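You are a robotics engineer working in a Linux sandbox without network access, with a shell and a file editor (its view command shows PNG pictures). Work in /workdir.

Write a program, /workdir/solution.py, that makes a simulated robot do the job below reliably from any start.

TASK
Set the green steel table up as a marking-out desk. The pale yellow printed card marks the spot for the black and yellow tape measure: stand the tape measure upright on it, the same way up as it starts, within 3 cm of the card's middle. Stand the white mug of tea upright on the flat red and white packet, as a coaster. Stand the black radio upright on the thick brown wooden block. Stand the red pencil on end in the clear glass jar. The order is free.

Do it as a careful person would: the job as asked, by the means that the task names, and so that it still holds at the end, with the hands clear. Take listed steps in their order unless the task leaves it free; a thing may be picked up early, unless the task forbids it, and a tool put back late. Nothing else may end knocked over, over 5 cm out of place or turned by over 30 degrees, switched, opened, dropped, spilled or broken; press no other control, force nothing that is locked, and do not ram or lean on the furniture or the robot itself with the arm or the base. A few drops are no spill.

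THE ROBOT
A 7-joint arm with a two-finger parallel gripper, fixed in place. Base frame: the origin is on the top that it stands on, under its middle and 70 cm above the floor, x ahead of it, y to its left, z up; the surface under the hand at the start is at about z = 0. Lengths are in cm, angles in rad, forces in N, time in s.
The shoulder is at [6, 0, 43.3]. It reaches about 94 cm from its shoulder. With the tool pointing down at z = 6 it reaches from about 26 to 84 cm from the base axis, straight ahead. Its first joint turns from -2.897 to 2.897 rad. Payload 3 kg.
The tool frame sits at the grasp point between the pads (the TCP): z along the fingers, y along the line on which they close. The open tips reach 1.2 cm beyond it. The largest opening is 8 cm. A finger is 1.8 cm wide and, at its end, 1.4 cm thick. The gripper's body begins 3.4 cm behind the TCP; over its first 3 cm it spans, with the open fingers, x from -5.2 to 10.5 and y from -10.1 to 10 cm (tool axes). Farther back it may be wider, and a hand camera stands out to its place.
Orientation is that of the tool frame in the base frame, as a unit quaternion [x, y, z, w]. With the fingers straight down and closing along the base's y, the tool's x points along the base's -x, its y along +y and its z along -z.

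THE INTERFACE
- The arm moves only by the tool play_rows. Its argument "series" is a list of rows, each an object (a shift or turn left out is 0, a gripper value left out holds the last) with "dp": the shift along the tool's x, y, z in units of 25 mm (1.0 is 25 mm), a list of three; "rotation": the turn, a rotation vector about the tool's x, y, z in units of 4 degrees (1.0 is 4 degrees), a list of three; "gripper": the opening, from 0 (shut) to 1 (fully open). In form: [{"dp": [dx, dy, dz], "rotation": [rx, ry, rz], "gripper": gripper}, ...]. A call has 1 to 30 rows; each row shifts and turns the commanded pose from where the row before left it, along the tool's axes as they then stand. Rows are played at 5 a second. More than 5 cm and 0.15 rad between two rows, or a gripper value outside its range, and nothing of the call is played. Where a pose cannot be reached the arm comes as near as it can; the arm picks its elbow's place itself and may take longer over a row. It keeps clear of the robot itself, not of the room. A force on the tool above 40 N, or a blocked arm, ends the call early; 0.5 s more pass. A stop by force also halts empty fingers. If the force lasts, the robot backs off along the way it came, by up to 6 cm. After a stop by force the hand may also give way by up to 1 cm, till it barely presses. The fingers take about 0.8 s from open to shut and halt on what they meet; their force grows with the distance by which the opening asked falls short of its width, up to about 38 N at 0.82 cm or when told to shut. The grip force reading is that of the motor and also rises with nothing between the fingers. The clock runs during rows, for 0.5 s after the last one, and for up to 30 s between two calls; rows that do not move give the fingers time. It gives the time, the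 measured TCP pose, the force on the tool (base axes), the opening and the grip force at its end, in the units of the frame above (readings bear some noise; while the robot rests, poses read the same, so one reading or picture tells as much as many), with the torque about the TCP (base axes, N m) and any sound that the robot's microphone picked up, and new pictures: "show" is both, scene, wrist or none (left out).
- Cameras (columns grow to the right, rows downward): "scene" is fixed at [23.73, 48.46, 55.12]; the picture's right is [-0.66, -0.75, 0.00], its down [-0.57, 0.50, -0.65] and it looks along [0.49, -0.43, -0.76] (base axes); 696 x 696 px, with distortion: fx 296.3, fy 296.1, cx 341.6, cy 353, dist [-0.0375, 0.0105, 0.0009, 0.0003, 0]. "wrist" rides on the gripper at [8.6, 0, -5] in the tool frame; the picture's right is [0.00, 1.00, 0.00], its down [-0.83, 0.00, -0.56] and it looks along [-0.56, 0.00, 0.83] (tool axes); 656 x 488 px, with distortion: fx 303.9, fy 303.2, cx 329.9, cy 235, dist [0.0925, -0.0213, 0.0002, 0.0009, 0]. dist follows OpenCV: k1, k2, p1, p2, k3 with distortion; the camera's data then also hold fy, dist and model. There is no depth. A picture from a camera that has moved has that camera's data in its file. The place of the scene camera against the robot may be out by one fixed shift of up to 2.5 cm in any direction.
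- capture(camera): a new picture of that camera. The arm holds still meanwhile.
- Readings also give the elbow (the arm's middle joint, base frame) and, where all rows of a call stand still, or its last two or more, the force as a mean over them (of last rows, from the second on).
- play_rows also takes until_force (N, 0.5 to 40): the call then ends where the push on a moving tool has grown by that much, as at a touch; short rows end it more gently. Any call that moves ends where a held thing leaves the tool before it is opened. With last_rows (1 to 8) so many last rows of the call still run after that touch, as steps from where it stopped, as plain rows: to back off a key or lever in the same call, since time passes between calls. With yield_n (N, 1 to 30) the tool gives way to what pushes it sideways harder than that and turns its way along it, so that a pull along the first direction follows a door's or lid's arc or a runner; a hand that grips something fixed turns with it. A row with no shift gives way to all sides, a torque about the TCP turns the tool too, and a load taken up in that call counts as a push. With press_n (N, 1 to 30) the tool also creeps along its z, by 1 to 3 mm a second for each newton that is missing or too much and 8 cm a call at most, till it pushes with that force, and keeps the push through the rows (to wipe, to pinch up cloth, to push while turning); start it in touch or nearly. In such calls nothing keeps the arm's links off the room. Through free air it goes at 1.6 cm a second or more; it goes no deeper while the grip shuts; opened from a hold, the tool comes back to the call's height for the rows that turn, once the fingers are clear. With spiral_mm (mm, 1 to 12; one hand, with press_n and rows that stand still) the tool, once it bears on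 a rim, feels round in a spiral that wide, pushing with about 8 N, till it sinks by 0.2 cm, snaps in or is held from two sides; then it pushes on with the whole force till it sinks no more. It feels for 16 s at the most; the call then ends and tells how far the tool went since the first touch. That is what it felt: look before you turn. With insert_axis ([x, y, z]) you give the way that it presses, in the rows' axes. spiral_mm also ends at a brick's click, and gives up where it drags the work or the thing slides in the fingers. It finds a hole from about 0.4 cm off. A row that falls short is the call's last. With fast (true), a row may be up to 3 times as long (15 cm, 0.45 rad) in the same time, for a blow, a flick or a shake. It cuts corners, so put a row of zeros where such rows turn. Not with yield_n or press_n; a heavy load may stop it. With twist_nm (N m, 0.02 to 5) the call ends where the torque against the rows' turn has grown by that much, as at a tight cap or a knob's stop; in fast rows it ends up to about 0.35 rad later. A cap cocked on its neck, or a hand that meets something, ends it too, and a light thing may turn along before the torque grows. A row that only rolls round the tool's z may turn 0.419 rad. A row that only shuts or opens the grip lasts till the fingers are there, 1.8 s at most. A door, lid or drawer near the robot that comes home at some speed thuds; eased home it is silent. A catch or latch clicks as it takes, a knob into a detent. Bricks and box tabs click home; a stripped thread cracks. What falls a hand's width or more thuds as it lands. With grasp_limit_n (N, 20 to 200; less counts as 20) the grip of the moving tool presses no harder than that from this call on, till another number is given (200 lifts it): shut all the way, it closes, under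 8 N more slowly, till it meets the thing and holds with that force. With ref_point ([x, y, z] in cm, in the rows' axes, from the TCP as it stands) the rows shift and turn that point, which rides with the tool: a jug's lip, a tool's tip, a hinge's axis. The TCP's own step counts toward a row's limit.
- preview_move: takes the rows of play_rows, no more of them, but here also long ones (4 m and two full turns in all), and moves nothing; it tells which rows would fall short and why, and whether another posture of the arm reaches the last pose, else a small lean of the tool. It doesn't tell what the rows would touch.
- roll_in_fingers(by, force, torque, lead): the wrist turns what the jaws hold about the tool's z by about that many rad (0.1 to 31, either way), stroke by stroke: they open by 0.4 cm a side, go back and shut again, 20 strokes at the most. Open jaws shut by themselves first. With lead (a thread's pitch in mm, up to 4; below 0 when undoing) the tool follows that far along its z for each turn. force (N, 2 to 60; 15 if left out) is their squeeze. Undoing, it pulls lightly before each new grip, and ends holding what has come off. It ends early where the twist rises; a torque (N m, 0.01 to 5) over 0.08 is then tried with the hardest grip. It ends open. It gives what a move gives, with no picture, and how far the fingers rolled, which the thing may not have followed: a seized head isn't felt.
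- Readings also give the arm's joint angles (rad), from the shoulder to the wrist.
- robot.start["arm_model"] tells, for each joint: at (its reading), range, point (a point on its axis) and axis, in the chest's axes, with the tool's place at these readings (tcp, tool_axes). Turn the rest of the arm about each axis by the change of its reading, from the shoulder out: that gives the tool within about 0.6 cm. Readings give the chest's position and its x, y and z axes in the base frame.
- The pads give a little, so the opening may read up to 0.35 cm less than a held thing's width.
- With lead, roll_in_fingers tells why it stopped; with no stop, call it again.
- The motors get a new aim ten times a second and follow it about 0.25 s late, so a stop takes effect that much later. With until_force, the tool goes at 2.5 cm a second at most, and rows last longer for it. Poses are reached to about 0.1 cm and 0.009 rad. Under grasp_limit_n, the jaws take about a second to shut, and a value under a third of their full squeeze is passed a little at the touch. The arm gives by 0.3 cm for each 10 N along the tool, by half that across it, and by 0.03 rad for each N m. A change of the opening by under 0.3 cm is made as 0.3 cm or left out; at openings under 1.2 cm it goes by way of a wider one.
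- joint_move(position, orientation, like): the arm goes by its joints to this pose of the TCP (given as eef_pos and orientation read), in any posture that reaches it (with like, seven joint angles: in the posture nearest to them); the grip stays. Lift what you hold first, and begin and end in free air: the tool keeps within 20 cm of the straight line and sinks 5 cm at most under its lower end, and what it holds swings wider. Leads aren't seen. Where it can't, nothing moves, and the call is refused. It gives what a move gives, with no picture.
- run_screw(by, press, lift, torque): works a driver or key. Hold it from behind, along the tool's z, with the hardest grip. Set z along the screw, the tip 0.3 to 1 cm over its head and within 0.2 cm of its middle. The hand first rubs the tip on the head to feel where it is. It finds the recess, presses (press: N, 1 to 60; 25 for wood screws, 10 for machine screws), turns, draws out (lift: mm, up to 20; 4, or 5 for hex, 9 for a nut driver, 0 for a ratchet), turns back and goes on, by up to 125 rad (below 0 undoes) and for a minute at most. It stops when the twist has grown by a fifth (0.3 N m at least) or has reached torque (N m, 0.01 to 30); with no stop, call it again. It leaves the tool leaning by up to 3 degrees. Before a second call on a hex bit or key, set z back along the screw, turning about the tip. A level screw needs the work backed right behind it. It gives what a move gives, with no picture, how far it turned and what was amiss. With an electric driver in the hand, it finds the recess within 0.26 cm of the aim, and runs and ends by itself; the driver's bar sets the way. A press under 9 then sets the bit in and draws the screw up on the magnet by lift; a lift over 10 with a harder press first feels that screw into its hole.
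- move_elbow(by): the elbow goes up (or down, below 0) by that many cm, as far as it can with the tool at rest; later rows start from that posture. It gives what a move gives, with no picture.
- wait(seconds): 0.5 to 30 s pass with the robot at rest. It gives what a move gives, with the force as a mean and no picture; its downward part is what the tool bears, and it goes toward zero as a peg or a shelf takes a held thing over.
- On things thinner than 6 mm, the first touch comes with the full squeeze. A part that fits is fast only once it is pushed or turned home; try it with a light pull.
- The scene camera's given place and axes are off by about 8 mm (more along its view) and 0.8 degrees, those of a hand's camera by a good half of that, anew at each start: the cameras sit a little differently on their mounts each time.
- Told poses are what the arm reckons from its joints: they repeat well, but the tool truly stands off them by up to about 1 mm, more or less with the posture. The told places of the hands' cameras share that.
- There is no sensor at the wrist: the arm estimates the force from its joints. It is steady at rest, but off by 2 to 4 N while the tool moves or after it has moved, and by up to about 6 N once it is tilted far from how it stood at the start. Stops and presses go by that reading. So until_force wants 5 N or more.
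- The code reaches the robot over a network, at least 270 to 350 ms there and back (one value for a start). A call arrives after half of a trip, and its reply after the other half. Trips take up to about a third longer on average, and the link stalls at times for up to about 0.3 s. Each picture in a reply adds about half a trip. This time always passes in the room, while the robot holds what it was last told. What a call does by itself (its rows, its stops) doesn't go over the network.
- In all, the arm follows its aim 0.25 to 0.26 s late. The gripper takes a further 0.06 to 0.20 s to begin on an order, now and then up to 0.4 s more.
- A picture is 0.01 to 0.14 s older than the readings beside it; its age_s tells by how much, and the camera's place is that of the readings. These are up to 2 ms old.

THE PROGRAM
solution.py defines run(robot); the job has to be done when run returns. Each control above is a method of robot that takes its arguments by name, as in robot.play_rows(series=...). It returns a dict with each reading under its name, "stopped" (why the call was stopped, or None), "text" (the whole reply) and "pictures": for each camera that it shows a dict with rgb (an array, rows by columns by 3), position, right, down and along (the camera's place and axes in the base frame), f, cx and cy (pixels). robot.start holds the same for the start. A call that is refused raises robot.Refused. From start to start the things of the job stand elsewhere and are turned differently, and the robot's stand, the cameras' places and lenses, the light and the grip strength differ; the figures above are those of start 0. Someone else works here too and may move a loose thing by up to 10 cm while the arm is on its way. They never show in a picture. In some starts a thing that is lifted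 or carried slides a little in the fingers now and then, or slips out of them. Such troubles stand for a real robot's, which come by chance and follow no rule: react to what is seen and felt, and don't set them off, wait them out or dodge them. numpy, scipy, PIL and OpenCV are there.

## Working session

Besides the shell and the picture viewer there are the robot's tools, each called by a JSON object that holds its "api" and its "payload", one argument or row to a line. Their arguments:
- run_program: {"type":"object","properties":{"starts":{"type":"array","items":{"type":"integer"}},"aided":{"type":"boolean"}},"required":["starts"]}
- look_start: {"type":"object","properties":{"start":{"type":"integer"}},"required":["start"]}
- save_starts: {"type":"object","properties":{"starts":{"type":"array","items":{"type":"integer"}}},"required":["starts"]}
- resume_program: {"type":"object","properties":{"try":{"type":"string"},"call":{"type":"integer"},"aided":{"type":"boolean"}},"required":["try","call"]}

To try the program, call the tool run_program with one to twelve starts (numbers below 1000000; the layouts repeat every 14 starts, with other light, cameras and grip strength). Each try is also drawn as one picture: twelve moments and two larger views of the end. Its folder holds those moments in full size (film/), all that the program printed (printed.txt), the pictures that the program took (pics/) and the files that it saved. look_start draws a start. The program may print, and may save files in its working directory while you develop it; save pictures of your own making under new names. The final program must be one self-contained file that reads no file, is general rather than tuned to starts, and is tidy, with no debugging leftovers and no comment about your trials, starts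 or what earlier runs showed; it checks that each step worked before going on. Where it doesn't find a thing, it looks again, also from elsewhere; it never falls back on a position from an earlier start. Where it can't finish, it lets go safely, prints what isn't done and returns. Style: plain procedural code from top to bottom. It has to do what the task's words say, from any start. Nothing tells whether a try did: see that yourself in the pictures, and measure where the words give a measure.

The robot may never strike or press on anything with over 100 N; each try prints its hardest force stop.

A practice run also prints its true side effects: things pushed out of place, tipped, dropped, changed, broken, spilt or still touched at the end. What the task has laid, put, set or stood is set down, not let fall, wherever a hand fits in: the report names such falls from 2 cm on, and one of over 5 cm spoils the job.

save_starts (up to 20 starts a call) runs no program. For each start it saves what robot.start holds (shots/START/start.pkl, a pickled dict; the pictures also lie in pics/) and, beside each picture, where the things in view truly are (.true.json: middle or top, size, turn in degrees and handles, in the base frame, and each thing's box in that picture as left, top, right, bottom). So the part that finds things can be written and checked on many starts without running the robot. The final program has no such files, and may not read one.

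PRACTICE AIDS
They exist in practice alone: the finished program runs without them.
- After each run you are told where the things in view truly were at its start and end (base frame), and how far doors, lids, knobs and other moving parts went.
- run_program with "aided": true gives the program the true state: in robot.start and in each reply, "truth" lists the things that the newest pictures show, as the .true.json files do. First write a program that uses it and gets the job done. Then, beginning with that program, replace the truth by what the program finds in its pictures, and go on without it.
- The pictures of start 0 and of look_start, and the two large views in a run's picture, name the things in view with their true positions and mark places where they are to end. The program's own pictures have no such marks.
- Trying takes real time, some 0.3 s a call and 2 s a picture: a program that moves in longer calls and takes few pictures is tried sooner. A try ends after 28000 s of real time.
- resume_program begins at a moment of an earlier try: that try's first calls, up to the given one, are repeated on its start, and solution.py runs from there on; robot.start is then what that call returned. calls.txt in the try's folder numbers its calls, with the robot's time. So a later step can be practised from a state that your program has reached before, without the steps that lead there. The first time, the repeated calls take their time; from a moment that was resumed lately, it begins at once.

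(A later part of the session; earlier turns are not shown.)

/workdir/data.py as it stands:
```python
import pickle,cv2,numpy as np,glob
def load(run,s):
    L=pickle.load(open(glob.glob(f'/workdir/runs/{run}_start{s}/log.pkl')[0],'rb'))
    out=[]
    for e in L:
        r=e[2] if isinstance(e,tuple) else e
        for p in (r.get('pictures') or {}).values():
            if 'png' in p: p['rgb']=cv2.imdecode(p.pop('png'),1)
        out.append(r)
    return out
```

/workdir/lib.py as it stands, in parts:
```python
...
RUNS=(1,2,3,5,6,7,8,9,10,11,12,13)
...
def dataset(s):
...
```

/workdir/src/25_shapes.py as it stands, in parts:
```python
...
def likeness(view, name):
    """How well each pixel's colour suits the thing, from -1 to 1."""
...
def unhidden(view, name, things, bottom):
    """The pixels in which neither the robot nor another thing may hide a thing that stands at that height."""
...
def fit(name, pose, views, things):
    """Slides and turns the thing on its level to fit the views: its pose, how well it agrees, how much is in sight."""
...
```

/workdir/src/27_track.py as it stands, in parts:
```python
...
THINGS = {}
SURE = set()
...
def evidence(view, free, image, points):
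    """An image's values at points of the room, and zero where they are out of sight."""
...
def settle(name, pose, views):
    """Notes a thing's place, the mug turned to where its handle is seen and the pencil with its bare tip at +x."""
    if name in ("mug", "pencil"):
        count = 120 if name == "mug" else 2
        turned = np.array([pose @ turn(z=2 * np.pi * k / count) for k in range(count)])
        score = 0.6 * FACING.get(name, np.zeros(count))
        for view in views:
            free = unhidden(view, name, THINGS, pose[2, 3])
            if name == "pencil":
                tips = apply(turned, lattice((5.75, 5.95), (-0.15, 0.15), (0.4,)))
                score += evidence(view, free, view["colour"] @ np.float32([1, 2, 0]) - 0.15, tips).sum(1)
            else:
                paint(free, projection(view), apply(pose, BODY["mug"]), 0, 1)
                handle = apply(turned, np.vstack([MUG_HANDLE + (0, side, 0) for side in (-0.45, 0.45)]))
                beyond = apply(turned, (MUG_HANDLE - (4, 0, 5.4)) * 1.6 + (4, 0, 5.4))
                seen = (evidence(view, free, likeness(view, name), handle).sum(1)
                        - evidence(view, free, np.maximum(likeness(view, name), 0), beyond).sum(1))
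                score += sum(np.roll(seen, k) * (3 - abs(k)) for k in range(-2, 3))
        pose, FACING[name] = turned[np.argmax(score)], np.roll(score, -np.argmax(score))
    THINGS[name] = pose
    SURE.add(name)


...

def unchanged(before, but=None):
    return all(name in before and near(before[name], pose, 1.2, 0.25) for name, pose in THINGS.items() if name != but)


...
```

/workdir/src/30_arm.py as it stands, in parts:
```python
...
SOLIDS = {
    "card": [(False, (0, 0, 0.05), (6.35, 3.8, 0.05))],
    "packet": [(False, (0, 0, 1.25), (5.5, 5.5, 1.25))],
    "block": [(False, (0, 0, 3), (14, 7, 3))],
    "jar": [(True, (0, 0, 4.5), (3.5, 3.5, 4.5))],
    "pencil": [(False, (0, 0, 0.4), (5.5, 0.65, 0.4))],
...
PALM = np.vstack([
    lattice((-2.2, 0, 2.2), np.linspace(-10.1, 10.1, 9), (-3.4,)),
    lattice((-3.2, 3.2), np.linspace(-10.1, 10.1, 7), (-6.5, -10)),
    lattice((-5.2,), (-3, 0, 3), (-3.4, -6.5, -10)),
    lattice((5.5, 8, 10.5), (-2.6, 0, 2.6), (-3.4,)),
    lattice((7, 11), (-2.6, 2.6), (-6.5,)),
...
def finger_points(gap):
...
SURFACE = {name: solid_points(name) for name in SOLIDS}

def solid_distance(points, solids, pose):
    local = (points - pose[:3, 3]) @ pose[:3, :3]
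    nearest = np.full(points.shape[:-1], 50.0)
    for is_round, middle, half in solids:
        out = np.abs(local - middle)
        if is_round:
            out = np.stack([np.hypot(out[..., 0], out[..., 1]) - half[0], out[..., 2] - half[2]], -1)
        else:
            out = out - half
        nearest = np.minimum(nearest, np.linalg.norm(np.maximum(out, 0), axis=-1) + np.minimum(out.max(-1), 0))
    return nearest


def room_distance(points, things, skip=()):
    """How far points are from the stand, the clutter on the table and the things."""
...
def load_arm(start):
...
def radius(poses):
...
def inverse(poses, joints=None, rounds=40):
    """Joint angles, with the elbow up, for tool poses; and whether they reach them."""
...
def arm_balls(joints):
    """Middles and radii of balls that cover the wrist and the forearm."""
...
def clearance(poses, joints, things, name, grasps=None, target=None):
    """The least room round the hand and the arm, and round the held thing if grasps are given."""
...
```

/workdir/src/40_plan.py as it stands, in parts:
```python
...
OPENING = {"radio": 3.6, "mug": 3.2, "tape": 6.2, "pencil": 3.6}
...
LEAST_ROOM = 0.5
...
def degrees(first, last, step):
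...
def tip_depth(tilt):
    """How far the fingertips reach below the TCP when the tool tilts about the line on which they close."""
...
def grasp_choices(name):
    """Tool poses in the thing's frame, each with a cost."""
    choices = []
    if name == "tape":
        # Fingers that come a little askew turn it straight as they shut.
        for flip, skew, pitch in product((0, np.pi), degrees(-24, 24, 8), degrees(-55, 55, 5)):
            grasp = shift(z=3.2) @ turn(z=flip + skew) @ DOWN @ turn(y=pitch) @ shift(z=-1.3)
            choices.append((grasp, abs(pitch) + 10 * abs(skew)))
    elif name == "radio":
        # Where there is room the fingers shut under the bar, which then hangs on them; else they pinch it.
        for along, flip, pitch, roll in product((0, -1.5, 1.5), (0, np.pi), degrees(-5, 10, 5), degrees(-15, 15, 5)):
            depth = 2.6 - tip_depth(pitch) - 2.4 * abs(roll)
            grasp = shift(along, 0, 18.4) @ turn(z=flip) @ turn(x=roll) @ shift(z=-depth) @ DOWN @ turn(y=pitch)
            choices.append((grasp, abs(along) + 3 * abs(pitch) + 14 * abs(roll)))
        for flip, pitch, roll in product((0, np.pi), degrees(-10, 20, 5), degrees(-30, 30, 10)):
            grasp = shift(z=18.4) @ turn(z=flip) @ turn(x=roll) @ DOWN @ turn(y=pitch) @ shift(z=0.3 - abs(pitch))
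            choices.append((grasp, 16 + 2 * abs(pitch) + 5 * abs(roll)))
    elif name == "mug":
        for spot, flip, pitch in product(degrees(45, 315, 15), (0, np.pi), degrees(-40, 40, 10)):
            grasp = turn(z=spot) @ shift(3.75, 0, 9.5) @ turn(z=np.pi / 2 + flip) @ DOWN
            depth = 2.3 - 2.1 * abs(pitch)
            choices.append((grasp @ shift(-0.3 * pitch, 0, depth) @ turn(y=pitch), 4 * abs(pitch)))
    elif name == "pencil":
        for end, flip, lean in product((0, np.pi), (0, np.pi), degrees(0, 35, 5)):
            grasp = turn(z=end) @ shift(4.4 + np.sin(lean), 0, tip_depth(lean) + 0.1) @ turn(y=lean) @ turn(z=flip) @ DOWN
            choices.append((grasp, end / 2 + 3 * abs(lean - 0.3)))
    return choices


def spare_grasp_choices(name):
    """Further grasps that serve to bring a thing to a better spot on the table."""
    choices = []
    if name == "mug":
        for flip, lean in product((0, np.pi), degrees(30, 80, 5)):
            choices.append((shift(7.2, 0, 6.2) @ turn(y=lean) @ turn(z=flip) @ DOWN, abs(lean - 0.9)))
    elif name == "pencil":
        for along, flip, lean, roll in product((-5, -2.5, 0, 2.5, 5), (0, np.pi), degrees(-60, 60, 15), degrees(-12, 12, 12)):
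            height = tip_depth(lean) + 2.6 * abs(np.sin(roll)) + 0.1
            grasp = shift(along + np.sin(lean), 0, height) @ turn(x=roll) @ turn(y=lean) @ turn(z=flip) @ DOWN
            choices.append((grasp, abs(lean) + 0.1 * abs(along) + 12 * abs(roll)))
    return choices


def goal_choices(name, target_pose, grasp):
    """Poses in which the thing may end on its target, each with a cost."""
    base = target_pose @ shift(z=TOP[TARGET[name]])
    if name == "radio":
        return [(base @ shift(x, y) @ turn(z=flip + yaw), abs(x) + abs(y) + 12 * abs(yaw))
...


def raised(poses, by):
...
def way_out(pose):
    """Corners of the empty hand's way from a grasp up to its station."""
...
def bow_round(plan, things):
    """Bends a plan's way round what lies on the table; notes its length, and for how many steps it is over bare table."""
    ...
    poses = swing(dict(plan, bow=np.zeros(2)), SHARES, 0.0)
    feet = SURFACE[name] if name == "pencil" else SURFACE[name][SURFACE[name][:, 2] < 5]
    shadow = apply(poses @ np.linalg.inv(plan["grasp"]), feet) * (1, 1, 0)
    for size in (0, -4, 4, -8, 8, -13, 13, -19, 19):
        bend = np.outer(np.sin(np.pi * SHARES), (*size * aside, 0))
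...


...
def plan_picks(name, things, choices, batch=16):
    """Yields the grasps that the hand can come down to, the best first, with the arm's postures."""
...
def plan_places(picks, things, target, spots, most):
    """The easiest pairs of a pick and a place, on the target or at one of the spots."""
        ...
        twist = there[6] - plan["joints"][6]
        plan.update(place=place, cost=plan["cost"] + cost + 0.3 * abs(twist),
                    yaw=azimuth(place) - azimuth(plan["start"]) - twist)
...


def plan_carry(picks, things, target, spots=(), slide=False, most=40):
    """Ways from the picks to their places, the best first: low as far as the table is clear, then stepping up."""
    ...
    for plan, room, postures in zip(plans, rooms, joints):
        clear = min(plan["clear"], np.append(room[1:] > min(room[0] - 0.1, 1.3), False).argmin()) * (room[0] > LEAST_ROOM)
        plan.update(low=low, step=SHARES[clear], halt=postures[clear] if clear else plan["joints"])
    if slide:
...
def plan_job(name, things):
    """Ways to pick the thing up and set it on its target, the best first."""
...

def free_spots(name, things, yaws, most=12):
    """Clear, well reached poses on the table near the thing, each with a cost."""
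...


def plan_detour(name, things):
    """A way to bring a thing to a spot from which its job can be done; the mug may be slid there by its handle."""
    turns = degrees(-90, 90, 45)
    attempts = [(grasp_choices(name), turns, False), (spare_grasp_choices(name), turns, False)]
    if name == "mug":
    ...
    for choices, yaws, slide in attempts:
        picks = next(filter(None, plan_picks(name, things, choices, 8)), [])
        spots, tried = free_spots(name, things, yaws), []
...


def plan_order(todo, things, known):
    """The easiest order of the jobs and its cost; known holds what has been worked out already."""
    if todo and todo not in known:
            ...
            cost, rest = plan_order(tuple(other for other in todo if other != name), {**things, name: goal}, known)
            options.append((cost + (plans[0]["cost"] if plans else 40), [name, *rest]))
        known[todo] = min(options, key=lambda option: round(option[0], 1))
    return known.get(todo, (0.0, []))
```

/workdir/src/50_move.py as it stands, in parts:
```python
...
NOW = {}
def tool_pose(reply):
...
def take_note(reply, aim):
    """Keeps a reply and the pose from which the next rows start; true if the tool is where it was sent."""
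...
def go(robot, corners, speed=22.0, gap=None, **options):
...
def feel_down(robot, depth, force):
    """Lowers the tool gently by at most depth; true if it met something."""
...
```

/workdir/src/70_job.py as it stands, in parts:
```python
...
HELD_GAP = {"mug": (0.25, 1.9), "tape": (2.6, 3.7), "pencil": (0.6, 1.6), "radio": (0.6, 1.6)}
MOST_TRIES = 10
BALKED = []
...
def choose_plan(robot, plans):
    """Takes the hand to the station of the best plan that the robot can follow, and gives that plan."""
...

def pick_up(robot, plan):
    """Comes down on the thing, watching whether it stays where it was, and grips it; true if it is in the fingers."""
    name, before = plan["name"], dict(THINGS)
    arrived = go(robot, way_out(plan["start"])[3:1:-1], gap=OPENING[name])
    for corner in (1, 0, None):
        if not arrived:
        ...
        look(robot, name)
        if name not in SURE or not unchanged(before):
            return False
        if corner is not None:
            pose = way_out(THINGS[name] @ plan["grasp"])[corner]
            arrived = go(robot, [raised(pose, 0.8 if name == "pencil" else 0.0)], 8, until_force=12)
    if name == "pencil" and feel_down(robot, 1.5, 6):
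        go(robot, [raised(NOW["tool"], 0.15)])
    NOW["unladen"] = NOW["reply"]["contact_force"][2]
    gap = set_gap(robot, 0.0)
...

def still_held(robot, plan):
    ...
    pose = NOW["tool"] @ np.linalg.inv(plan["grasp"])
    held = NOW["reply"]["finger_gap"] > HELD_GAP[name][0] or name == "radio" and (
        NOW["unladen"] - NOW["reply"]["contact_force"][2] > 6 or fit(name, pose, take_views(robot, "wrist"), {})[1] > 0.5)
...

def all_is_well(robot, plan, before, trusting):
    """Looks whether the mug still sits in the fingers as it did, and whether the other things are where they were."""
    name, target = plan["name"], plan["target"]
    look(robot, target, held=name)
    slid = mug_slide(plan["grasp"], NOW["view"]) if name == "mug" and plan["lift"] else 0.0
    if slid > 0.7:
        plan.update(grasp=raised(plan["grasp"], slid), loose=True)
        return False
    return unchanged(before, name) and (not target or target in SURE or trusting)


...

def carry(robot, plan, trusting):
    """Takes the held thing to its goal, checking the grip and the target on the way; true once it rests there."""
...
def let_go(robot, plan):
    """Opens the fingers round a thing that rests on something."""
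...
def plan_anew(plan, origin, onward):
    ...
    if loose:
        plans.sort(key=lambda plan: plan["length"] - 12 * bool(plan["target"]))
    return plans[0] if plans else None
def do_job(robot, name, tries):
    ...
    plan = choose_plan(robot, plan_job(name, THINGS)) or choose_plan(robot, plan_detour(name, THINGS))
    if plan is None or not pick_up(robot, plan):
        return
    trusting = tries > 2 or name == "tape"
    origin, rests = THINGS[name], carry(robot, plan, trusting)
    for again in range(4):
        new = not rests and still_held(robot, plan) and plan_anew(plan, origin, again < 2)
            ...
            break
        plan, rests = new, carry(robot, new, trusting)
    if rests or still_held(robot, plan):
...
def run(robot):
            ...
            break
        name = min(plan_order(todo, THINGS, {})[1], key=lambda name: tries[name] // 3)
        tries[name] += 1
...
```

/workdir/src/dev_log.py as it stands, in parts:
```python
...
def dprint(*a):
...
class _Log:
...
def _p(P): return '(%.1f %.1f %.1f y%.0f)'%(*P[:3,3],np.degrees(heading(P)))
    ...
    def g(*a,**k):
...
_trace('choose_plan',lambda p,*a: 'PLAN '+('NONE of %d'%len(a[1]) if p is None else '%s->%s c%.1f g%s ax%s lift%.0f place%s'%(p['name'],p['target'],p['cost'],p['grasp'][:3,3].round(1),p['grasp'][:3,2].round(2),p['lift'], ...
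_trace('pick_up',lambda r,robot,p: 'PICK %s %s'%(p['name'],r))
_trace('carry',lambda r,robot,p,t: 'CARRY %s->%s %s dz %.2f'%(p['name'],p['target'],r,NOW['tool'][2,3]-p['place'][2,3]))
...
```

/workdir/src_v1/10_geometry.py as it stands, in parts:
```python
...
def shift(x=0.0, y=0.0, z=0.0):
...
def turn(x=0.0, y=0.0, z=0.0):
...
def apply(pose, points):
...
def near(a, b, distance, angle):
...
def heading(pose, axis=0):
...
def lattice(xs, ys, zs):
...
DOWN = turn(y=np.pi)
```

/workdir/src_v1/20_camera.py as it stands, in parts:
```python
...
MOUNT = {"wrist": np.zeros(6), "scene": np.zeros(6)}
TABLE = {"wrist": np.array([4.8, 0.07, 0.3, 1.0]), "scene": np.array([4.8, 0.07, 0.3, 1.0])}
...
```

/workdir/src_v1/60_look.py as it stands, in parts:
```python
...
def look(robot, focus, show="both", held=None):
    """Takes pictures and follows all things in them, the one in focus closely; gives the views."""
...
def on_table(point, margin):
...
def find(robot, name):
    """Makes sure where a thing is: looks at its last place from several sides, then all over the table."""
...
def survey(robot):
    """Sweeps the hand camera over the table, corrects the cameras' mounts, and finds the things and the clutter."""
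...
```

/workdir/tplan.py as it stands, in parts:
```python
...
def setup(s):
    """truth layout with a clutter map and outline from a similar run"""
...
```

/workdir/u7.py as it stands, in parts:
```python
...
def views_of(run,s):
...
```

View /workdir/v/a.png

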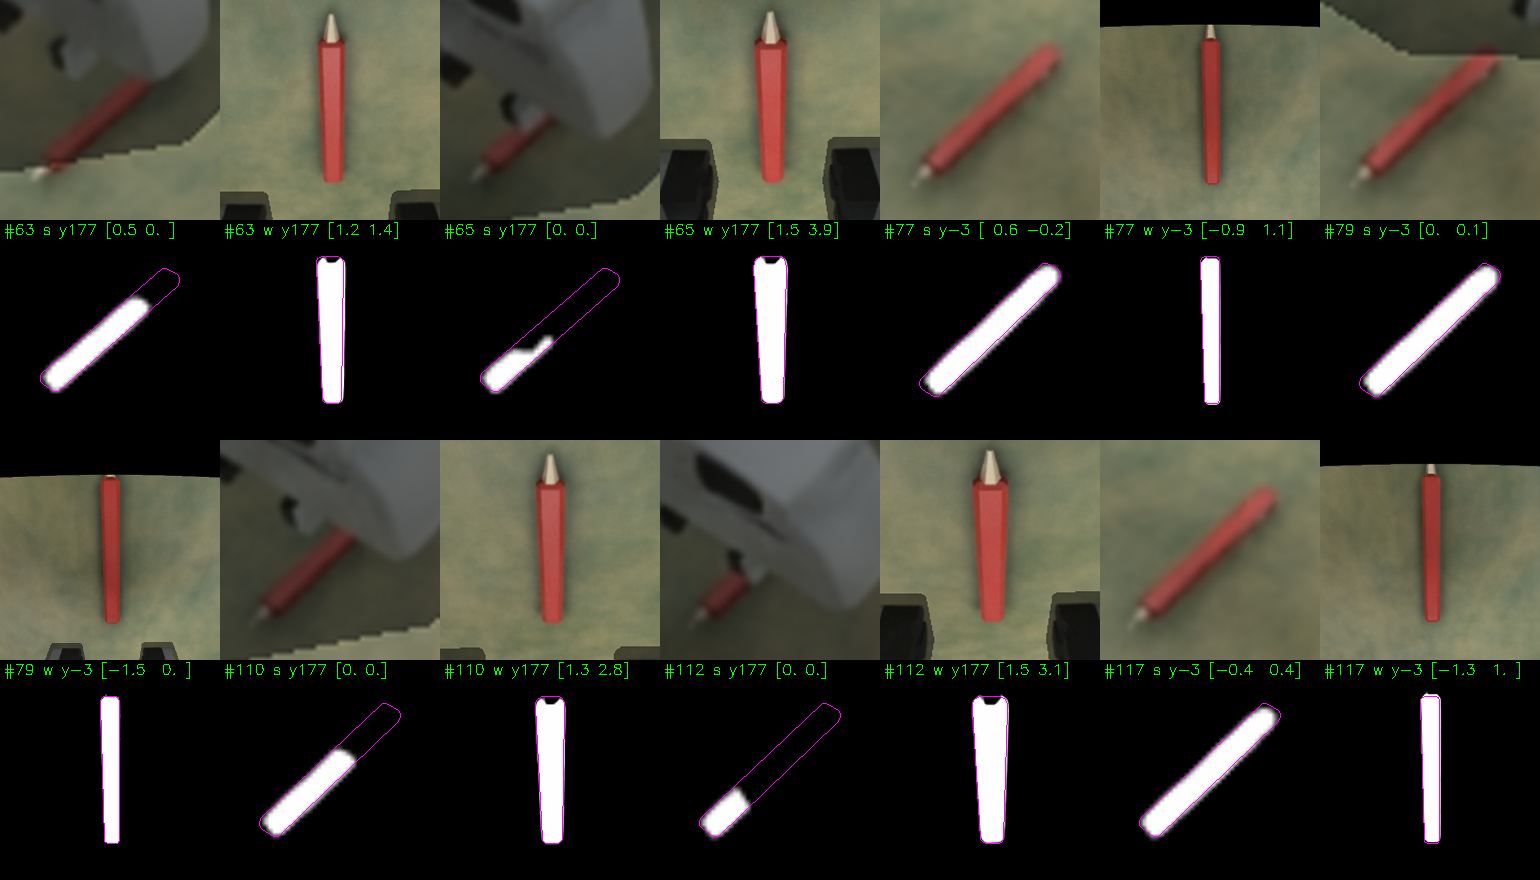

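```bash
cd /workdir && cat > u16.py <<'E'
from lib import *
res={}
for s in RUNS:
    D=dataset(s)
    for d in D:
        v,T=d['view'],d['T']
        if 'pencil' not in T or abs(T['pencil'][2,3])>.3: continue
        P,q,sight=fit('pencil',T['pencil'],[v],T)
        if q<.8 or sight<.5: continue
        turned=np.array([P,P@turn(z=np.pi)]); free=unhidden(v,'pencil',T,0)
        c=v['colour']
        for key,img,xs in (('old',c@np.float32([1,2,0])-.15,(5.75,5.95)),
                        ('light',c[...,0]-.05,(5.7,6.0)),
                        ('light2',np.clip(c[...,0]-.05,-.1,.3),(5.7,6.0,6.3)),
                        ('light3',np.clip(c[...,0],0,.3),(5.6,5.9,6.2)),
                        ('mix',np.clip(np.minimum(c[...,0]+c[...,1],-likeness(v,'pencil')),0,.3),(5.6,5.9,6.2)),
                        ):
            sc=evidence(v,free,np.ascontiguousarray(img),apply(turned,lattice(xs,(-.15,.15),(.4,)))).mean(1)
            res.setdefault((key,v['camera']),[]).append(sc[0]-sc[1])
for k,x in sorted(res.items()): x=np.array(x); print(k,len(x),'wrong',(x<0).sum(),np.percentile(x,(0,5,25,50,75)))
E
python3 u16.py
```

```text
('light', 'scene') 45 wrong 2 [-0.09  0.14  0.2   0.22  0.31]
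('light', 'wrist') 154 wrong 25 [-0.88 -0.27  0.08  0.22  0.39]
('light2', 'scene') 45 wrong 1 [-0.02  0.02  0.16  0.19  0.23]
('light2', 'wrist') 154 wrong 22 [-0.13 -0.09  0.06  0.12  0.21]
('light3', 'scene') 45 wrong 0 [0.   0.   0.1  0.15 0.18]
('light3', 'wrist') 154 wrong 21 [-0.12 -0.04  0.    0.1   0.17]
('mix', 'scene') 45 wrong 1 [-0.01  0.08  0.11  0.17  0.2 ]
('mix', 'wrist') 154 wrong 19 [-0.13 -0.03  0.    0.14  0.2 ]
('old', 'scene') 45 wrong 1 [-0.03  0.14  0.21  0.26  0.3 ]
('old', 'wrist') 154 wrong 19 [-1.09 -0.46  0.16  0.33  0.48]
```

```bash
cd /workdir && python3 - <<'E'
s=open('u16.py').read()
a=s.index("        for key,img,xs in"); b=s.index("            sc=")
s=s[:a]+'''        for key,img,xs in (('a',np.clip(c[...,0]-.2,0,.3),(5.6,5.9,6.2)),
                        ('b',np.clip(c[...,0]-.15,0,.3),(5.6,5.9,6.2)),
                        ('c',np.clip(c[...,0]+c[...,1]-.25,0,.3)*(likeness(v,'pencil')<-.9),(5.6,5.9,6.2)),
                        ('d',np.clip(c[...,0]-cv2.blur(c[...,0],(25,25))-.2,0,.3),(5.6,5.9,6.2)),
                        ):
'''+s[b:].replace("(x<0).sum()","(x<-.005).sum(),'none',(abs(x)<=.005).sum()")
open('u16.py','w').write(s)
E
python3 u16.py
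```

```text
('a', 'scene') 45 wrong 0 none 12 [0.   0.   0.   0.03 0.04]
('a', 'wrist') 154 wrong 5 none 52 [-0.21  0.    0.    0.02  0.06]
('b', 'scene') 45 wrong 0 none 9 [0.   0.   0.02 0.05 0.07]
('b', 'wrist') 154 wrong 5 none 45 [-0.17  0.    0.    0.04  0.09]
('c', 'scene') 45 wrong 0 none 9 [0.   0.   0.01 0.05 0.06]
('c', 'wrist') 154 wrong 1 none 48 [-0.01  0.    0.    0.03  0.08]
('d', 'scene') 45 wrong 0 none 8 [0.   0.   0.01 0.04 0.07]
('d', 'wrist') 154 wrong 6 none 40 [-0.21  0.    0.    0.05  0.1 ]
```

```bash
cd /workdir && python3 - <<'E'
def sub(p,a,b):
    s=open(p).read(); assert s.count(a)==1,(p,a,s.count(a)); open(p,'w').write(s.replace(a,b))
p='src/27_track.py'
sub(p,'''                tips = apply(turned, lattice((5.75, 5.95), (-0.15, 0.15), (0.4,)))
                score += evidence(view, free, view["colour"] @ np.float32([1, 2, 0]) - 0.15, tips).sum(1)
''','''                pale = np.clip(view["colour"] @ np.float32([1, 1, 0]) - 0.25, 0, 0.3) * (likeness(view, name) < -0.9)
                score += evidence(view, free, pale, apply(turned, lattice((5.6, 5.9, 6.2), (-0.15, 0.15), (0.4,)))).sum(1)
''')
sub(p,'''def unchanged(before, but=None):
    return all(name in before and near(before[name], pose, 1.2, 0.25) for name, pose in THINGS.items() if name != but)
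''','''def moved(before, slack):
    """The things that are now seen farther than the slack from where they were."""
    return {name for name, pose in THINGS.items() if name not in before or not near(before[name], pose, slack, slack / 5)}
''')
p='src/40_plan.py'
sub(p,"0, tip_depth(lean) + 0.1) @ turn(y=lean) @ turn(z=flip) @ DOWN\n            choices.append((grasp, end","0, tip_depth(lean) + 0.17) @ turn(y=lean) @ turn(z=flip) @ DOWN\n            choices.append((grasp, end")
sub(p,'''        for along, flip, lean, roll in product((-5, -2.5, 0, 2.5, 5), (0, np.pi), degrees(-60, 60, 15), degrees(-12, 12, 12)):
            height = tip_depth(lean) + 2.6 * abs(np.sin(roll)) + 0.1
            grasp = shift(along + np.sin(lean), 0, height) @ turn(x=roll) @ turn(y=lean) @ turn(z=flip) @ DOWN
            choices.append((grasp, abs(lean) + 0.1 * abs(along) + 12 * abs(roll)))
''','''        for along, flip, lean, skew in product((-5, -2.5, 0, 2.5, 5), (0, np.pi), degrees(-60, 60, 15), degrees(-30, 30, 15)):
            grasp = shift(along) @ turn(z=skew) @ shift(np.sin(lean), 0, tip_depth(lean) + 0.17) @ turn(y=lean)
            choices.append((grasp @ turn(z=flip) @ DOWN, abs(lean) + 0.1 * abs(along) + 12 * abs(skew)))
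''')
sub(p,"cost + 0.3 * abs(twist)","cost + 0.7 * abs(twist)")
sub(p,'''            options.append((cost + (plans[0]["cost"] if plans else 40), [name, *rest]))
        known[todo] = min(options, key=lambda option: round(option[0], 1))''','''            waiting = 0.8 * ("pencil" in rest)
            options.append((cost + waiting + (plans[0]["cost"] if plans else 40), [name, *rest]))
        known[todo] = min(options)''')
sub(p,'"""The easiest order of the jobs and its cost; known holds what has been worked out already."""','"""The cost of the easiest order of the jobs, the pencil early, and that order; known holds what is worked out already."""')
p='src/70_job.py'
sub(p,"MOST_TRIES = 10","MOST_TRIES = 12")
sub(p,"tries[name] // 3)","tries[name] // 6)")
sub(p,"def pick_up(robot, plan):","def pick_up(robot, plan, slack):")
sub(p,'''        if name not in SURE or not unchanged(before):
            return False
        if corner is not None:
            pose = way_out(THINGS[name] @ plan["grasp"])[corner]
            arrived = go(robot, [raised(pose, 0.8 if name == "pencil" else 0.0)], 8, until_force=12)
    if name == "pencil" and feel_down(robot, 1.5, 6):
        go(robot, [raised(NOW["tool"], 0.15)])
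''','''        if name not in SURE or name in moved(before, 1.2) or moved(before, slack):
            return False
        if corner is not None:
            arrived = go(robot, [way_out(THINGS[name] @ plan["grasp"])[corner]], 6, until_force=12)
''')
sub(p,"def all_is_well(robot, plan, before, trusting):","def all_is_well(robot, plan, before, slack):")
sub(p,'''    return unchanged(before, name) and (not target or target in SURE or trusting)
''','''    return not moved(before, slack) - {name} and (target in (None, "card", *SURE) or slack > 2)
''')
sub(p,"def carry(robot, plan, trusting):","def carry(robot, plan, slack):")
sub(p,"all_is_well(robot, plan, before, trusting):\n            return","all_is_well(robot, plan, before, slack):\n            return")
sub(p,'''    look(robot, target, held=name)
    return not target or near(before[target], THINGS[target], 1.5, 0.25) and (target in SURE or trusting)
''','''    look(robot, target, held=name)
    return target not in moved(before, 1.5) and (target in (None, "card", *SURE) or slack > 2)
''')
sub(p,"12 * bool(plan","3 * bool(plan")
sub(p,'''    if plan is None or not pick_up(robot, plan):
        return
    trusting = tries > 2 or name == "tape"
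    origin, rests = THINGS[name], carry(robot, plan, trusting)
''','''    slack = 1.2 if tries < 5 else 3.0
    if plan is None or not pick_up(robot, plan, slack):
        return
    origin, rests = THINGS[name], carry(robot, plan, slack)
''')
sub(p,"carry(robot, new, trusting)","carry(robot, new, slack)")
sub('src/dev_log.py',"lambda r,robot,p: 'PICK","lambda r,robot,p,s: 'PICK")
E
cat > u17.py <<'E'
# Monte Carlo: pencil lying at random spots between its origin and the jar
from tplan import *
import tplan
rng=np.random.default_rng(int(sys.argv[1])); tot={}
for s in map(int,sys.argv[2:]):
    T=setup(s); out=[]
    for k in range(8):
        while True:
            a=rng.uniform(0,1.1); p=T['pencil'][:2,3]*(1-a)+T['jar'][:2,3]*a+rng.normal(0,4,2)
            P=shift(*p)@turn(z=rng.uniform(-np.pi,np.pi))
            room=room_distance(apply(P,SURFACE['pencil']),T,('pencil','card')).min()
            if room>0: break
        U={**T,'pencil':P}; t=time.time()
        if plan_job('pencil',U): r='job'
        else:
            D=plan_detour('pencil',U); r='none'
            if D: g=D[0]['grasp']; r='detour' if abs(g[0,1])<.01 else 'skew'
        tot[r]=tot.get(r,0)+1; out.append('%s(r%.1f j%.0f)'%(r,room,np.linalg.norm(p-T['jar'][:2,3])) if r!='job' else r)
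    print(s,*out,flush=True)
print(tot)
E
export OMP_NUM_THREADS=1 OPENBLAS_NUM_THREADS=1; (python3 u17.py 0 0 1 2 3 4 5 6 > o0.txt 2>&1 &) ; timeout 570 python3 u17.py 1 7 8 9 10 11 12 13 > o1.txt 2>&1; cat o0.txt o1.txt
```

```text
0 skew(r0.9 j11) none(r0.7 j5) job job job job job job
1 job skew(r0.6 j7) job none(r1.2 j7) job job job job
2 job none(r2.5 j7) job job none(r1.4 j6) job job job
3 job job job job job skew(r0.5 j5) job job
4 job job detour(r3.5 j12) job job job job job
5 job job job job job job job job
6 job job job job job job skew(r1.5 j6) job
{'skew': 4, 'none': 4, 'job': 47, 'detour': 1}
7 job skew(r1.8 j7) job job none(r0.5 j5) skew(r1.4 j8) none(r2.1 j10) none(r0.6 j5)
8 job job job job job job job job
9 job job job job job job job job
10 skew(r0.2 j5) none(r1.8 j9) none(r2.0 j6) skew(r5.8 j11) job job job skew(r1.9 j11)
11 job skew(r1.1 j14) job none(r0.7 j6) job skew(r1.6 j8) skew(r0.2 j9) none(r0.2 j4)
12 job job job job job job job job
13 job job job job job job job job
{'job': 41, 'skew': 8, 'none': 7}
```

```bash
cd /workdir && python3 - <<'E'
def sub(p,a,b):
    s=open(p).read(); assert s.count(a)==1,(p,a,s.count(a)); open(p,'w').write(s.replace(a,b))
p='src/40_plan.py'
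s=open(p).read()
a=s.index('def spare_grasp_choices'); b=s.index('def goal_choices')
s=s[:a]+'''def slide_choices(name):
    """Holds by which a thing can be slid out of a tight spot: the mug's handle, or shut fingertips on the pencil."""
    choices = []
    if name == "mug":
        for flip, lean in product((0, np.pi), degrees(30, 80, 5)):
            choices.append((shift(7.2, 0, 6.2) @ turn(y=lean) @ turn(z=flip) @ DOWN, abs(lean - 0.9)))
    elif name == "pencil":
        for along, yaw, lean in product((-4.8, -2.4, 0, 2.4, 4.8), degrees(0, 330, 30), degrees(-36, 36, 12)):
            edge = 1.2 * np.sin(lean) - 0.9 * np.sign(lean) * np.cos(lean)
            grasp = shift(along) @ turn(z=yaw) @ shift(edge, 0, 0.6 + tip_depth(lean)) @ turn(y=lean) @ DOWN
            choices.append((grasp, abs(lean) + 0.1 * abs(along)))
    return choices


'''+s[b:]
a=s.index('def plan_detour'); b=s.index('        picks = next(filter')
s=s[:a]+'''def plan_detour(name, things):
    """A way to carry or slide a thing to a spot from which its job can be done."""
    for choices, yaws, slide in ((grasp_choices(name), degrees(-90, 90, 45), False), (slide_choices(name), (0.0,), True)):
'''+s[b:]
open(p,'w').write(s)
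E
sed -i "s/r='detour' if abs(g\[0,1\])<.01 else 'skew'/r='detour' if D[0]['lift'] else 'slide%.0f'%D[0]['length']/" u17.py
export OMP_NUM_THREADS=1 OPENBLAS_NUM_THREADS=1; (python3 u17.py 0 0 1 2 3 4 5 6 > o0.txt 2>&1 &) ; timeout 570 python3 u17.py 1 7 8 9 10 11 > o1.txt 2>&1; sleep 30; cat o0.txt o1.txt
```

```text
0 slide9(r0.9 j11) none(r0.7 j5) job job job job job job
1 job none(r0.6 j7) job slide31(r1.2 j7) job job job job
2 job none(r2.5 j7) job job slide11(r1.4 j6) job job job
3 job job job job job none(r0.5 j5) job job
4 job job slide15(r3.5 j12) job job job job job
5 job job job job job job job job
6 job job job job job job slide8(r1.5 j6) job
{'slide9': 1, 'none': 4, 'job': 47, 'slide31': 1, 'slide11': 1, 'slide15': 1, 'slide8': 1}
7 job none(r1.8 j7) job job none(r0.5 j5) slide14(r1.4 j8) slide13(r2.1 j10) none(r0.6 j5)
8 job job job job job job job job
9 job job job job job job job job
10 slide8(r0.2 j5) slide24(r1.8 j9) none(r2.0 j6) slide9(r5.8 j11) job job job none(r1.9 j11)
11 job slide5(r1.1 j14) job none(r0.7 j6) job none(r1.6 j8) slide9(r0.2 j9) none(r0.2 j4)
{'job': 25, 'none': 8, 'slide14': 1, 'slide13': 1, 'slide8': 1, 'slide24': 1, 'slide9': 2, 'slide5': 1}
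```

```bash
cd /workdir && cat > u18.py <<'E'
from tplan import *
def cases(seed,layouts):
    rng=np.random.default_rng(seed)
    for s in layouts:
        T=setup(s)
        for k in range(8):
            while True:
                a=rng.uniform(0,1.1); p=T['pencil'][:2,3]*(1-a)+T['jar'][:2,3]*a+rng.normal(0,4,2)
                P=shift(*p)@turn(z=rng.uniform(-np.pi,np.pi))
                room=room_distance(apply(P,SURFACE['pencil']),T,('pencil','card')).min()
                if room>0: break
            yield s,k,{**T,'pencil':P},room
want={(0,1),(1,1),(2,1),(3,5),(7,1),(7,4),(7,7),(10,2),(10,7),(11,3),(11,5),(11,7),(1,3),(10,1)}
if __name__=='__main__':
  for seed,lay in ((0,range(4)),(1,(7,8,9,10,11))):
    for s,k,U,room in cases(seed,lay):
        if (s,k) not in want: continue
        allp=[p for b in plan_picks('pencil',U,slide_choices('pencil'),8) for p in b]
        picks=next(filter(None,plan_picks('pencil',U,slide_choices('pencil'),8)),[]); spots=free_spots('pencil',U,(0.,))
        pl=plan_places(picks,U,None,spots,80) if picks else []
        for p in pl: bow_round(p,U)
        P=plan_carry(picks,U,None,spots,True,80)
        J=np.linalg.inv(U['pencil'])@U['jar']
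        print(s,k,'room %.1f jar at'%room,J[:2,3],'picks',len(allp),len(picks),'spots',len(spots),'dist',np.round(sorted(np.linalg.norm((q-U['pencil'])[:2,3]) for q,_ in spots))[[0,-1]],'places',len(pl),'shadow ok',sum(p['clear']==16 for p in pl),'slides',len(P),flush=True)
E
python3 u18.py
```

```text
0 1 room 0.7 jar at [0.32 4.87] picks 0 0 spots 12 dist [17. 29.] places 0 shadow ok 0 slides 0
1 1 room 0.6 jar at [5.18 4.69] picks 7 6 spots 12 dist [ 4. 37.] places 40 shadow ok 3 slides 0
1 3 room 1.2 jar at [-2.15 -7.04] picks 13 6 spots 12 dist [ 9. 28.] places 64 shadow ok 20 slides 13
2 1 room 2.5 jar at [-0.85  6.55] picks 0 0 spots 12 dist [16. 29.] places 0 shadow ok 0 slides 0
3 5 room 0.5 jar at [-2.37 -4.66] picks 1 1 spots 12 dist [ 6. 23.] places 0 shadow ok 0 slides 0
7 1 room 1.8 jar at [-3.41  5.92] picks 0 0 spots 12 dist [ 9. 26.] places 0 shadow ok 0 slides 0
7 4 room 0.5 jar at [0.23 4.63] picks 0 0 spots 12 dist [ 8. 23.] places 0 shadow ok 0 slides 0
7 7 room 0.6 jar at [-1.54  4.52] picks 0 0 spots 12 dist [12. 26.] places 0 shadow ok 0 slides 0
10 1 room 1.8 jar at [6.78 6.08] picks 10 8 spots 12 dist [ 8. 26.] places 52 shadow ok 17 slides 2
10 2 room 2.0 jar at [0.99 6.09] picks 1 1 spots 12 dist [ 6. 25.] places 4 shadow ok 3 slides 3
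10 7 room 1.9 jar at [-10.92   0.28] picks 22 6 spots 12 dist [ 0. 28.] places 37 shadow ok 16 slides 10
11 3 room 0.7 jar at [ 4.06 -4.65] picks 0 0 spots 12 dist [ 6. 29.] places 0 shadow ok 0 slides 0
11 5 room 1.6 jar at [ 2.69 -7.09] picks 8 8 spots 12 dist [18. 30.] places 47 shadow ok 0 slides 0
11 7 room 0.2 jar at [-0.4  -4.36] picks 1 1 spots 12 dist [ 9. 32.] places 3 shadow ok 3 slides 0
```

```bash
cd /workdir && python3 - <<'E'
def sub(p,a,b):
    s=open(p).read(); assert s.count(a)==1,(p,a,s.count(a)); open(p,'w').write(s.replace(a,b))
p='src/40_plan.py'
s=open(p).read()
a=s.index('def free_spots'); b=s.index('def plan_detour')
s=s[:a]+'''def free_spots(name, things, yaws, most=24):
    """Clear, well reached poses on the table near the thing, each with a cost."""
    here, choices = things[name], []
    places = lattice(*[np.arange(-28, 29, 4)] * 2, (0,)) + here[:3, 3] * (1, 1, 0)
    places = [place for place in places if on_table(place, 16 if name == "radio" else 8)]
    for yaw in yaws if places else ():
        spots = np.array([shift(*place) @ turn(z=heading(here, 1) - np.pi / 2 + yaw) for place in places])
        room = room_distance(apply(spots, feet(name)), things, (name,)).min(1)
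        cost = (0.16 * np.linalg.norm(spots[:, :2, 3] - here[:2, 3], axis=1) + 0.3 * np.maximum(8 - room, 0)
                + 0.3 * np.maximum(np.abs(radius(spots) - 58) - 18, 0) + 0.3 * abs(yaw))
        choices += [(spots[i], cost[i]) for i in np.argsort(cost) if room[i] > 1.5][:most // len(yaws) + 4]
    return choices


'''+s[b:]
open(p,'w').write(s)
sub(p,'''    feet = SURFACE[name] if name == "pencil" else SURFACE[name][SURFACE[name][:, 2] < 5]
    shadow = apply(poses @ np.linalg.inv(plan["grasp"]), feet) * (1, 1, 0)
''','''    shadow = apply(poses @ np.linalg.inv(plan["grasp"]), feet(name)) * (1, 1, 0)
''')
sub(p,"product((-4.8, -2.4, 0, 2.4, 4.8), degrees(0, 330, 30), degrees(-36, 36, 12))","product((-5.1, -2.5, 0, 2.5, 5.1), degrees(0, 340, 20), degrees(-44, 44, 11))")
sub('src/30_arm.py','''def solid_distance(''','''def feet(name):
    return SURFACE[name][SURFACE[name][:, 2] < 5]


def solid_distance(''')
E
grep -n "minAreaRect\|def on_table" -A1 src/[0-8]*.py; python3 u18.py
```

```text
src/60_look.py:48:def on_table(point, margin):
src/60_look.py-49-    return cv2.pointPolygonTest(TABLE["outline"].astype(np.float32), [float(value) for value in point[:2]], True) > margin
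0 1 room 0.7 jar at [0.32 4.87] picks 0 0 spots 28 dist [13. 29.] places 0 shadow ok 0 slides 0
1 1 room 0.6 jar at [5.18 4.69] picks 18 8 spots 28 dist [ 4. 32.] places 80 shadow ok 24 slides 0
1 3 room 1.2 jar at [-2.15 -7.04] picks 27 7 spots 28 dist [ 4. 29.] places 80 shadow ok 13 slides 6
2 1 room 2.5 jar at [-0.85  6.55] picks 0 0 spots 28 dist [ 0. 29.] places 0 shadow ok 0 slides 0
3 5 room 0.5 jar at [-2.37 -4.66] picks 4 4 spots 28 dist [ 4. 18.] places 6 shadow ok 5 slides 0
7 1 room 1.8 jar at [-3.41  5.92] picks 1 1 spots 28 dist [ 0. 23.] places 7 shadow ok 2 slides 1
7 4 room 0.5 jar at [0.23 4.63] picks 0 0 spots 28 dist [ 4. 23.] places 0 shadow ok 0 slides 0
7 7 room 0.6 jar at [-1.54  4.52] picks 0 0 spots 28 dist [11. 29.] places 0 shadow ok 0 slides 0
10 1 room 1.8 jar at [6.78 6.08] picks 22 8 spots 28 dist [ 0. 26.] places 80 shadow ok 32 slides 8
10 2 room 2.0 jar at [0.99 6.09] picks 11 8 spots 28 dist [ 0. 27.] places 56 shadow ok 31 slides 25
10 7 room 1.9 jar at [-10.92   0.28] picks 40 8 spots 28 dist [ 0. 28.] places 73 shadow ok 29 slides 16
11 3 room 0.7 jar at [ 4.06 -4.65] picks 0 0 spots 28 dist [ 4. 29.] places 0 shadow ok 0 slides 0
11 5 room 1.6 jar at [ 2.69 -7.09] picks 5 5 spots 28 dist [ 9. 30.] places 64 shadow ok 0 slides 0
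11 7 room 0.2 jar at [-0.4  -4.36] picks 6 6 spots 28 dist [ 4. 30.] places 42 shadow ok 39 slides 5
```

```bash
cd /workdir && cat > u19.py <<'E'
from u18 import *
for seed,lay in ((0,range(4)),(1,(7,8,9,10,11))):
    for s,k,U,room in cases(seed,lay):
        if (s,k) not in {(0,1),(2,1),(7,4),(7,7),(11,3),(1,1),(3,5)}: continue
        G=np.array([g for g,c in slide_choices('pencil')]); poses=U['pencil']@G
        j,ok=inverse(poses); cl=np.where(ok,clearance(poses,j,U,'pencil'),-9); i=cl.argmax()
        others={n:p for n,p in U.items() if n not in('pencil','card')}
        palm=apply(poses[i],PALM); m,r=arm_balls(j[i:i+1]); fp=apply(poses[i],finger_points(3.6))
        print(s,k,'reach',ok.mean().round(2),'best',cl[i].round(2),'n>.5',(cl>.5).sum(),'g',G[i][:3,3],G[i][:3,2],'palm',room_distance(palm,others).min().round(1),PALM[room_distance(palm,others).argmin()],'z',palm[:,2].min().round(1),'own',(3*solid_distance(palm,SOLIDS['pencil'],U['pencil'])-1).min().round(1),'balls',(room_distance(m,others)-r-.5)[0,:-2].min().round(1),'fing',room_distance(fp,others).min().round(1),{n:round(float(solid_distance(U['pencil'][:3,3],SOLIDS[n],p))) for n,p in others.items()},'r',radius(U['pencil']).round())
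E
python3 u19.py
```

```text
0 1 reach 0.85 best 0.27 n>.5 0 g [5.27 0.06 2.09] [-0.65 -0.24 -0.72] palm 0.4 [ 5.5  2.6 -3.4] z 0.9 own 11.6 balls 4.6 fing -0.1 {'tape': 36, 'mug': 21, 'packet': 2, 'radio': 19, 'block': 14, 'jar': 1} r 58.0
1 1 reach 0.79 best 1.35 n>.5 20 g [-4.48  0.22  1.95] [ 0.18  0.07 -0.98] palm 1.4 [ 8.   2.6 -3.4] z 3.3 own 12.1 balls 4.7 fing 1.0 {'tape': 50, 'mug': 45, 'packet': 8, 'radio': 12, 'block': 12, 'jar': 3} r 39.0
2 1 reach 0.18 best -1.22 n>.5 0 g [ 5.17 -0.38  2.05] [ 0.07 -0.37 -0.93] palm -1.2 [ 8.  -2.6 -3.4] z 1.3 own 9.8 balls -0.2 fing 2.6 {'tape': 50, 'mug': 47, 'packet': 16, 'radio': 43, 'block': 12, 'jar': 3} r 81.0
3 5 reach 0.86 best 0.92 n>.5 4 g [ 5.27 -0.06  2.09] [-0.65  0.24 -0.72] palm 1.0 [ -5.2  -3.  -10. ] z 0.9 own 11.6 balls 1.1 fing 2.1 {'tape': 50, 'mug': 37, 'packet': 14, 'radio': 21, 'block': 14, 'jar': 2} r 56.0
7 4 reach 0.86 best 0.29 n>.5 0 g [ 5.07 -0.18  2.09] [ 0.12  0.68 -0.72] palm 0.3 [ 5.5 -2.6 -3.4] z 0.9 own 7.3 balls 2.4 fing -0.1 {'tape': 50, 'mug': 50, 'packet': 33, 'radio': 9, 'block': 14, 'jar': 1} r 54.0
7 7 reach 0.85 best -0.78 n>.5 0 g [-5.02  0.07  2.1 ] [ 0.42  0.35 -0.84] palm -0.8 [-5.2  3.  -6.5] z 2.1 own 11.4 balls 1.3 fing 0.7 {'tape': 50, 'mug': 50, 'packet': 36, 'radio': 6, 'block': 9, 'jar': 1} r 60.0
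11 3 reach 0.8 best 0.41 n>.5 0 g [-5.43  0.57  1.95] [-0.1   0.17 -0.98] palm 0.4 [-5.2  3.  -6.5] z 4.3 own 11.2 balls 1.5 fing 4.1 {'tape': 23, 'mug': 37, 'packet': 14, 'radio': 13, 'block': 22, 'jar': 3} r 41.0
```

```bash
cd /workdir && python3 - <<'E'
def sub(p,a,b):
    s=open(p).read(); assert s.count(a)==1,(p,a,s.count(a)); open(p,'w').write(s.replace(a,b))
p='src/40_plan.py'
sub(p,'''        clear = min(plan["clear"], np.append(room[1:] > min(room[0] - 0.1, 1.3), False).argmin()) * (room[0] > LEAST_ROOM)
''','''        wanted = LEAST_ROOM if slide else min(room[0] - 0.1, 1.3)
        clear = min(plan["clear"], np.append(room[1:] > wanted, False).argmin()) * (room[0] > LEAST_ROOM)
''')
p='src/70_job.py'
sub(p,'''def pick_up(robot''','''def is_pressed(plan):
    return plan["name"] == "pencil" and not plan["lift"]


def pick_up(robot''')
sub(p,'''    arrived = go(robot, way_out(plan["start"])[3:1:-1], gap=OPENING[name])
''','''    arrived = go(robot, way_out(plan["start"])[3:1:-1], gap=0.0 if is_pressed(plan) else OPENING[name])
''')
sub(p,'''            arrived = go(robot, [way_out(THINGS[name] @ plan["grasp"])[corner]], 6, until_force=12)
''','''            pose = way_out(THINGS[name] @ plan["grasp"])[corner]
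            arrived = go(robot, [raised(pose, 0.8 * is_pressed(plan))], 6, until_force=12)
    if is_pressed(plan):
        return go(robot, [THINGS[name] @ plan["grasp"]], 0.6)
''')
sub(p,'''    held = NOW["reply"]["finger_gap"] > HELD_GAP[name][0] or name == "radio" and (''','''    held = NOW["reply"]["finger_gap"] > HELD_GAP[name][0] or is_pressed(plan) or name == "radio" and (''')
E
cat > src/x_slide.py <<'E'
# dev scenario: force pencil slides
_pj=plan_job; _gc=grasp_choices
def run(robot):
    L=_Log(robot)
    try:
        load_arm(L.start); take_note(L.start, tool_pose(L.start)); survey(L)
        for lean,yaw in ((0,90),(33,60),(-22,0),(44,120)):
            lean=np.radians(lean)
            for t in range(3):
                find(L,'pencil')
                edge = 1.2 * np.sin(lean) - 0.9 * np.sign(lean) * np.cos(lean)
                ch=[(shift(al)@turn(z=np.radians(yaw)+f)@shift(edge,0,.6+tip_depth(lean))@turn(y=lean)@DOWN,0.) for al in(-5.1,5.1) for f in (0,np.pi)]
                picks=next(filter(None,plan_picks('pencil',THINGS,ch,8)),[])
                P=[p for p in plan_carry(picks,THINGS,None,free_spots('pencil',THINGS,(0.,)),True,80) if p['length']>6]
                plan=choose_plan(L,P)
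                if plan and pick_up(L,plan,1.2):
                    dprint('from',_p(THINGS['pencil']),'goal',_p(plan['goal']))
                    carry(L,plan,1.2); let_go(L,plan); THINGS['pencil']=plan['goal']; SURE.clear(); find(L,'pencil'); break
    except Exception: dprint(_tb.format_exc()); raise
    finally: _pk.dump(L.log,open('log.pkl','wb')); _pk.dump((MOUNT,TABLE,THINGS),open('state.pkl','wb'))
E
cat build.sh; cd src; ../build.sh [0-8]*.py dev_log.py x_slide.py
```

```text
#!/bin/bash
# usage: build.sh parts...
cd /workdir/src; python3 - "$@" <<'P'
import sys
open('/workdir/solution.py','w').write('\n\n'.join(open(f).read() for f in sys.argv[1:]))
P
```

{"api": "run_program", "payload": {
  "starts": [10]
}}

```text
start 10: the program ran to its end; ended at 21 s after 11 calls; force stops 0; side effects: none; picture: runs/009_start10/film.png
truly, at the start (base frame, cm): tape measure middle [48.1, -31.5, 3.3], turned 0.0 degrees; job card middle [52.7, -60.4, 0.0], turned -66.0 degrees; mug middle [70.7, -49.1, 4.8], turned -144.0 degrees; disc packet middle [70.4, -31.1, 1.3], turned -129.0 degrees; radio middle [43.5, 0.2, 9.6], turned -15.0 degrees; timber offcut middle [77.5, 0.0, 3.0], turned 0.0 degrees; carpenter pencil middle [51.7, -21.5, 0.4], turned 73.0 degrees; brush jar top [66.7, -14.3, 0.4], turned -28.0 degrees; radio volume knob middle [47.2, -6.1, 5.6], turned to 0.0 degrees (shut 0.0, open 270.0); radio tuning knob middle [51.8, -7.3, 5.6], turned to 0.0 degrees (shut 0.0, open 270.0); brush jar middle [66.7, -14.3, 4.5], turned -28.0 degrees
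truly, at the end (base frame, cm): tape measure middle [48.1, -31.5, 3.3], turned 0.0 degrees; job card middle [52.7, -60.4, 0.0], turned -66.0 degrees; mug middle [70.7, -49.1, 4.8], turned -144.0 degrees; disc packet middle [70.4, -31.1, 1.3], turned -129.0 degrees; radio middle [43.5, 0.2, 9.6], turned -15.0 degrees; timber offcut middle [77.5, 0.0, 3.0], turned 0.0 degrees; carpenter pencil middle [51.7, -21.5, 0.4], turned 73.0 degrees; brush jar top [66.7, -14.3, 0.4], turned -28.0 degrees
truly, parts that move: radio volume knob turns from 0 (shut) to 270 (open) degrees: 0 at the start, 0 to 0 on the way, 0 at the end; radio tuning knob turns from 0 (shut) to 270 (open) degrees: 0 at the start, 0 to 0 on the way, 0 at the end
```

```bash
cd /workdir && tail -5 runs/009_start10/dev.txt; cat > u20.py <<'E'
from u7 import *
L,TH=views_of('009',10); print({n:TH[n][:2,3] for n in TH})
for lean,yaw in ((0,90),(33,60),(-22,0),(44,120)):
    lean=np.radians(lean)
    edge = 1.2 * np.sin(lean) - 0.9 * np.sign(lean) * np.cos(lean)
    ch=[(shift(al)@turn(z=np.radians(yaw)+f)@shift(edge,0,.6+tip_depth(lean))@turn(y=lean)@DOWN,0.) for al in(-5.1,5.1) for f in (0,np.pi)]
    picks=next(filter(None,plan_picks('pencil',TH,ch,8)),[]); spots=free_spots('pencil',TH,(0.,))
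    pl=plan_places(picks,TH,None,spots,80) if picks else []
    for p in pl: bow_round(p,TH)
    P=plan_carry(picks,TH,None,spots,True,80)
    print(len(picks),len(spots),len(pl),sum(p['clear']==16 for p in pl),len(P),[round(p['length']) for p in P])
E
python3 u20.py
```

```text
PLAN NONE of 0
PLAN NONE of 0
PLAN NONE of 0
PLAN NONE of 0
PLAN NONE of 0
{'radio': array([43.53,  0.11]), 'block': array([77.48, -0.01]), 'packet': array([ 70.51, -31.07]), 'mug': array([ 72.22, -47.98]), 'tape': array([ 48.15, -31.49]), 'card': array([ 52.74, -60.35]), 'pencil': array([ 51.74, -21.48]), 'jar': array([ 66.78, -14.18])}
0 28 0 0 0 []
0 28 0 0 0 []
0 28 0 0 0 []
0 28 0 0 0 []
```

```bash
cd /workdir && sed -i 's/for lean,yaw in ((0,90),(33,60),(-22,0),(44,120)):/for lean in (0,33,-22,44):/; s/for al in(-5.1,5.1) for f in (0,np.pi)\]/for al in(-5.1,5.1) for f in (0,np.pi) for yaw in (20,40,60,80,100,120,140,160)]/' src/x_slide.py && cd src && ../build.sh [0-8]*.py dev_log.py x_slide.py
```

```text
(no output)
```

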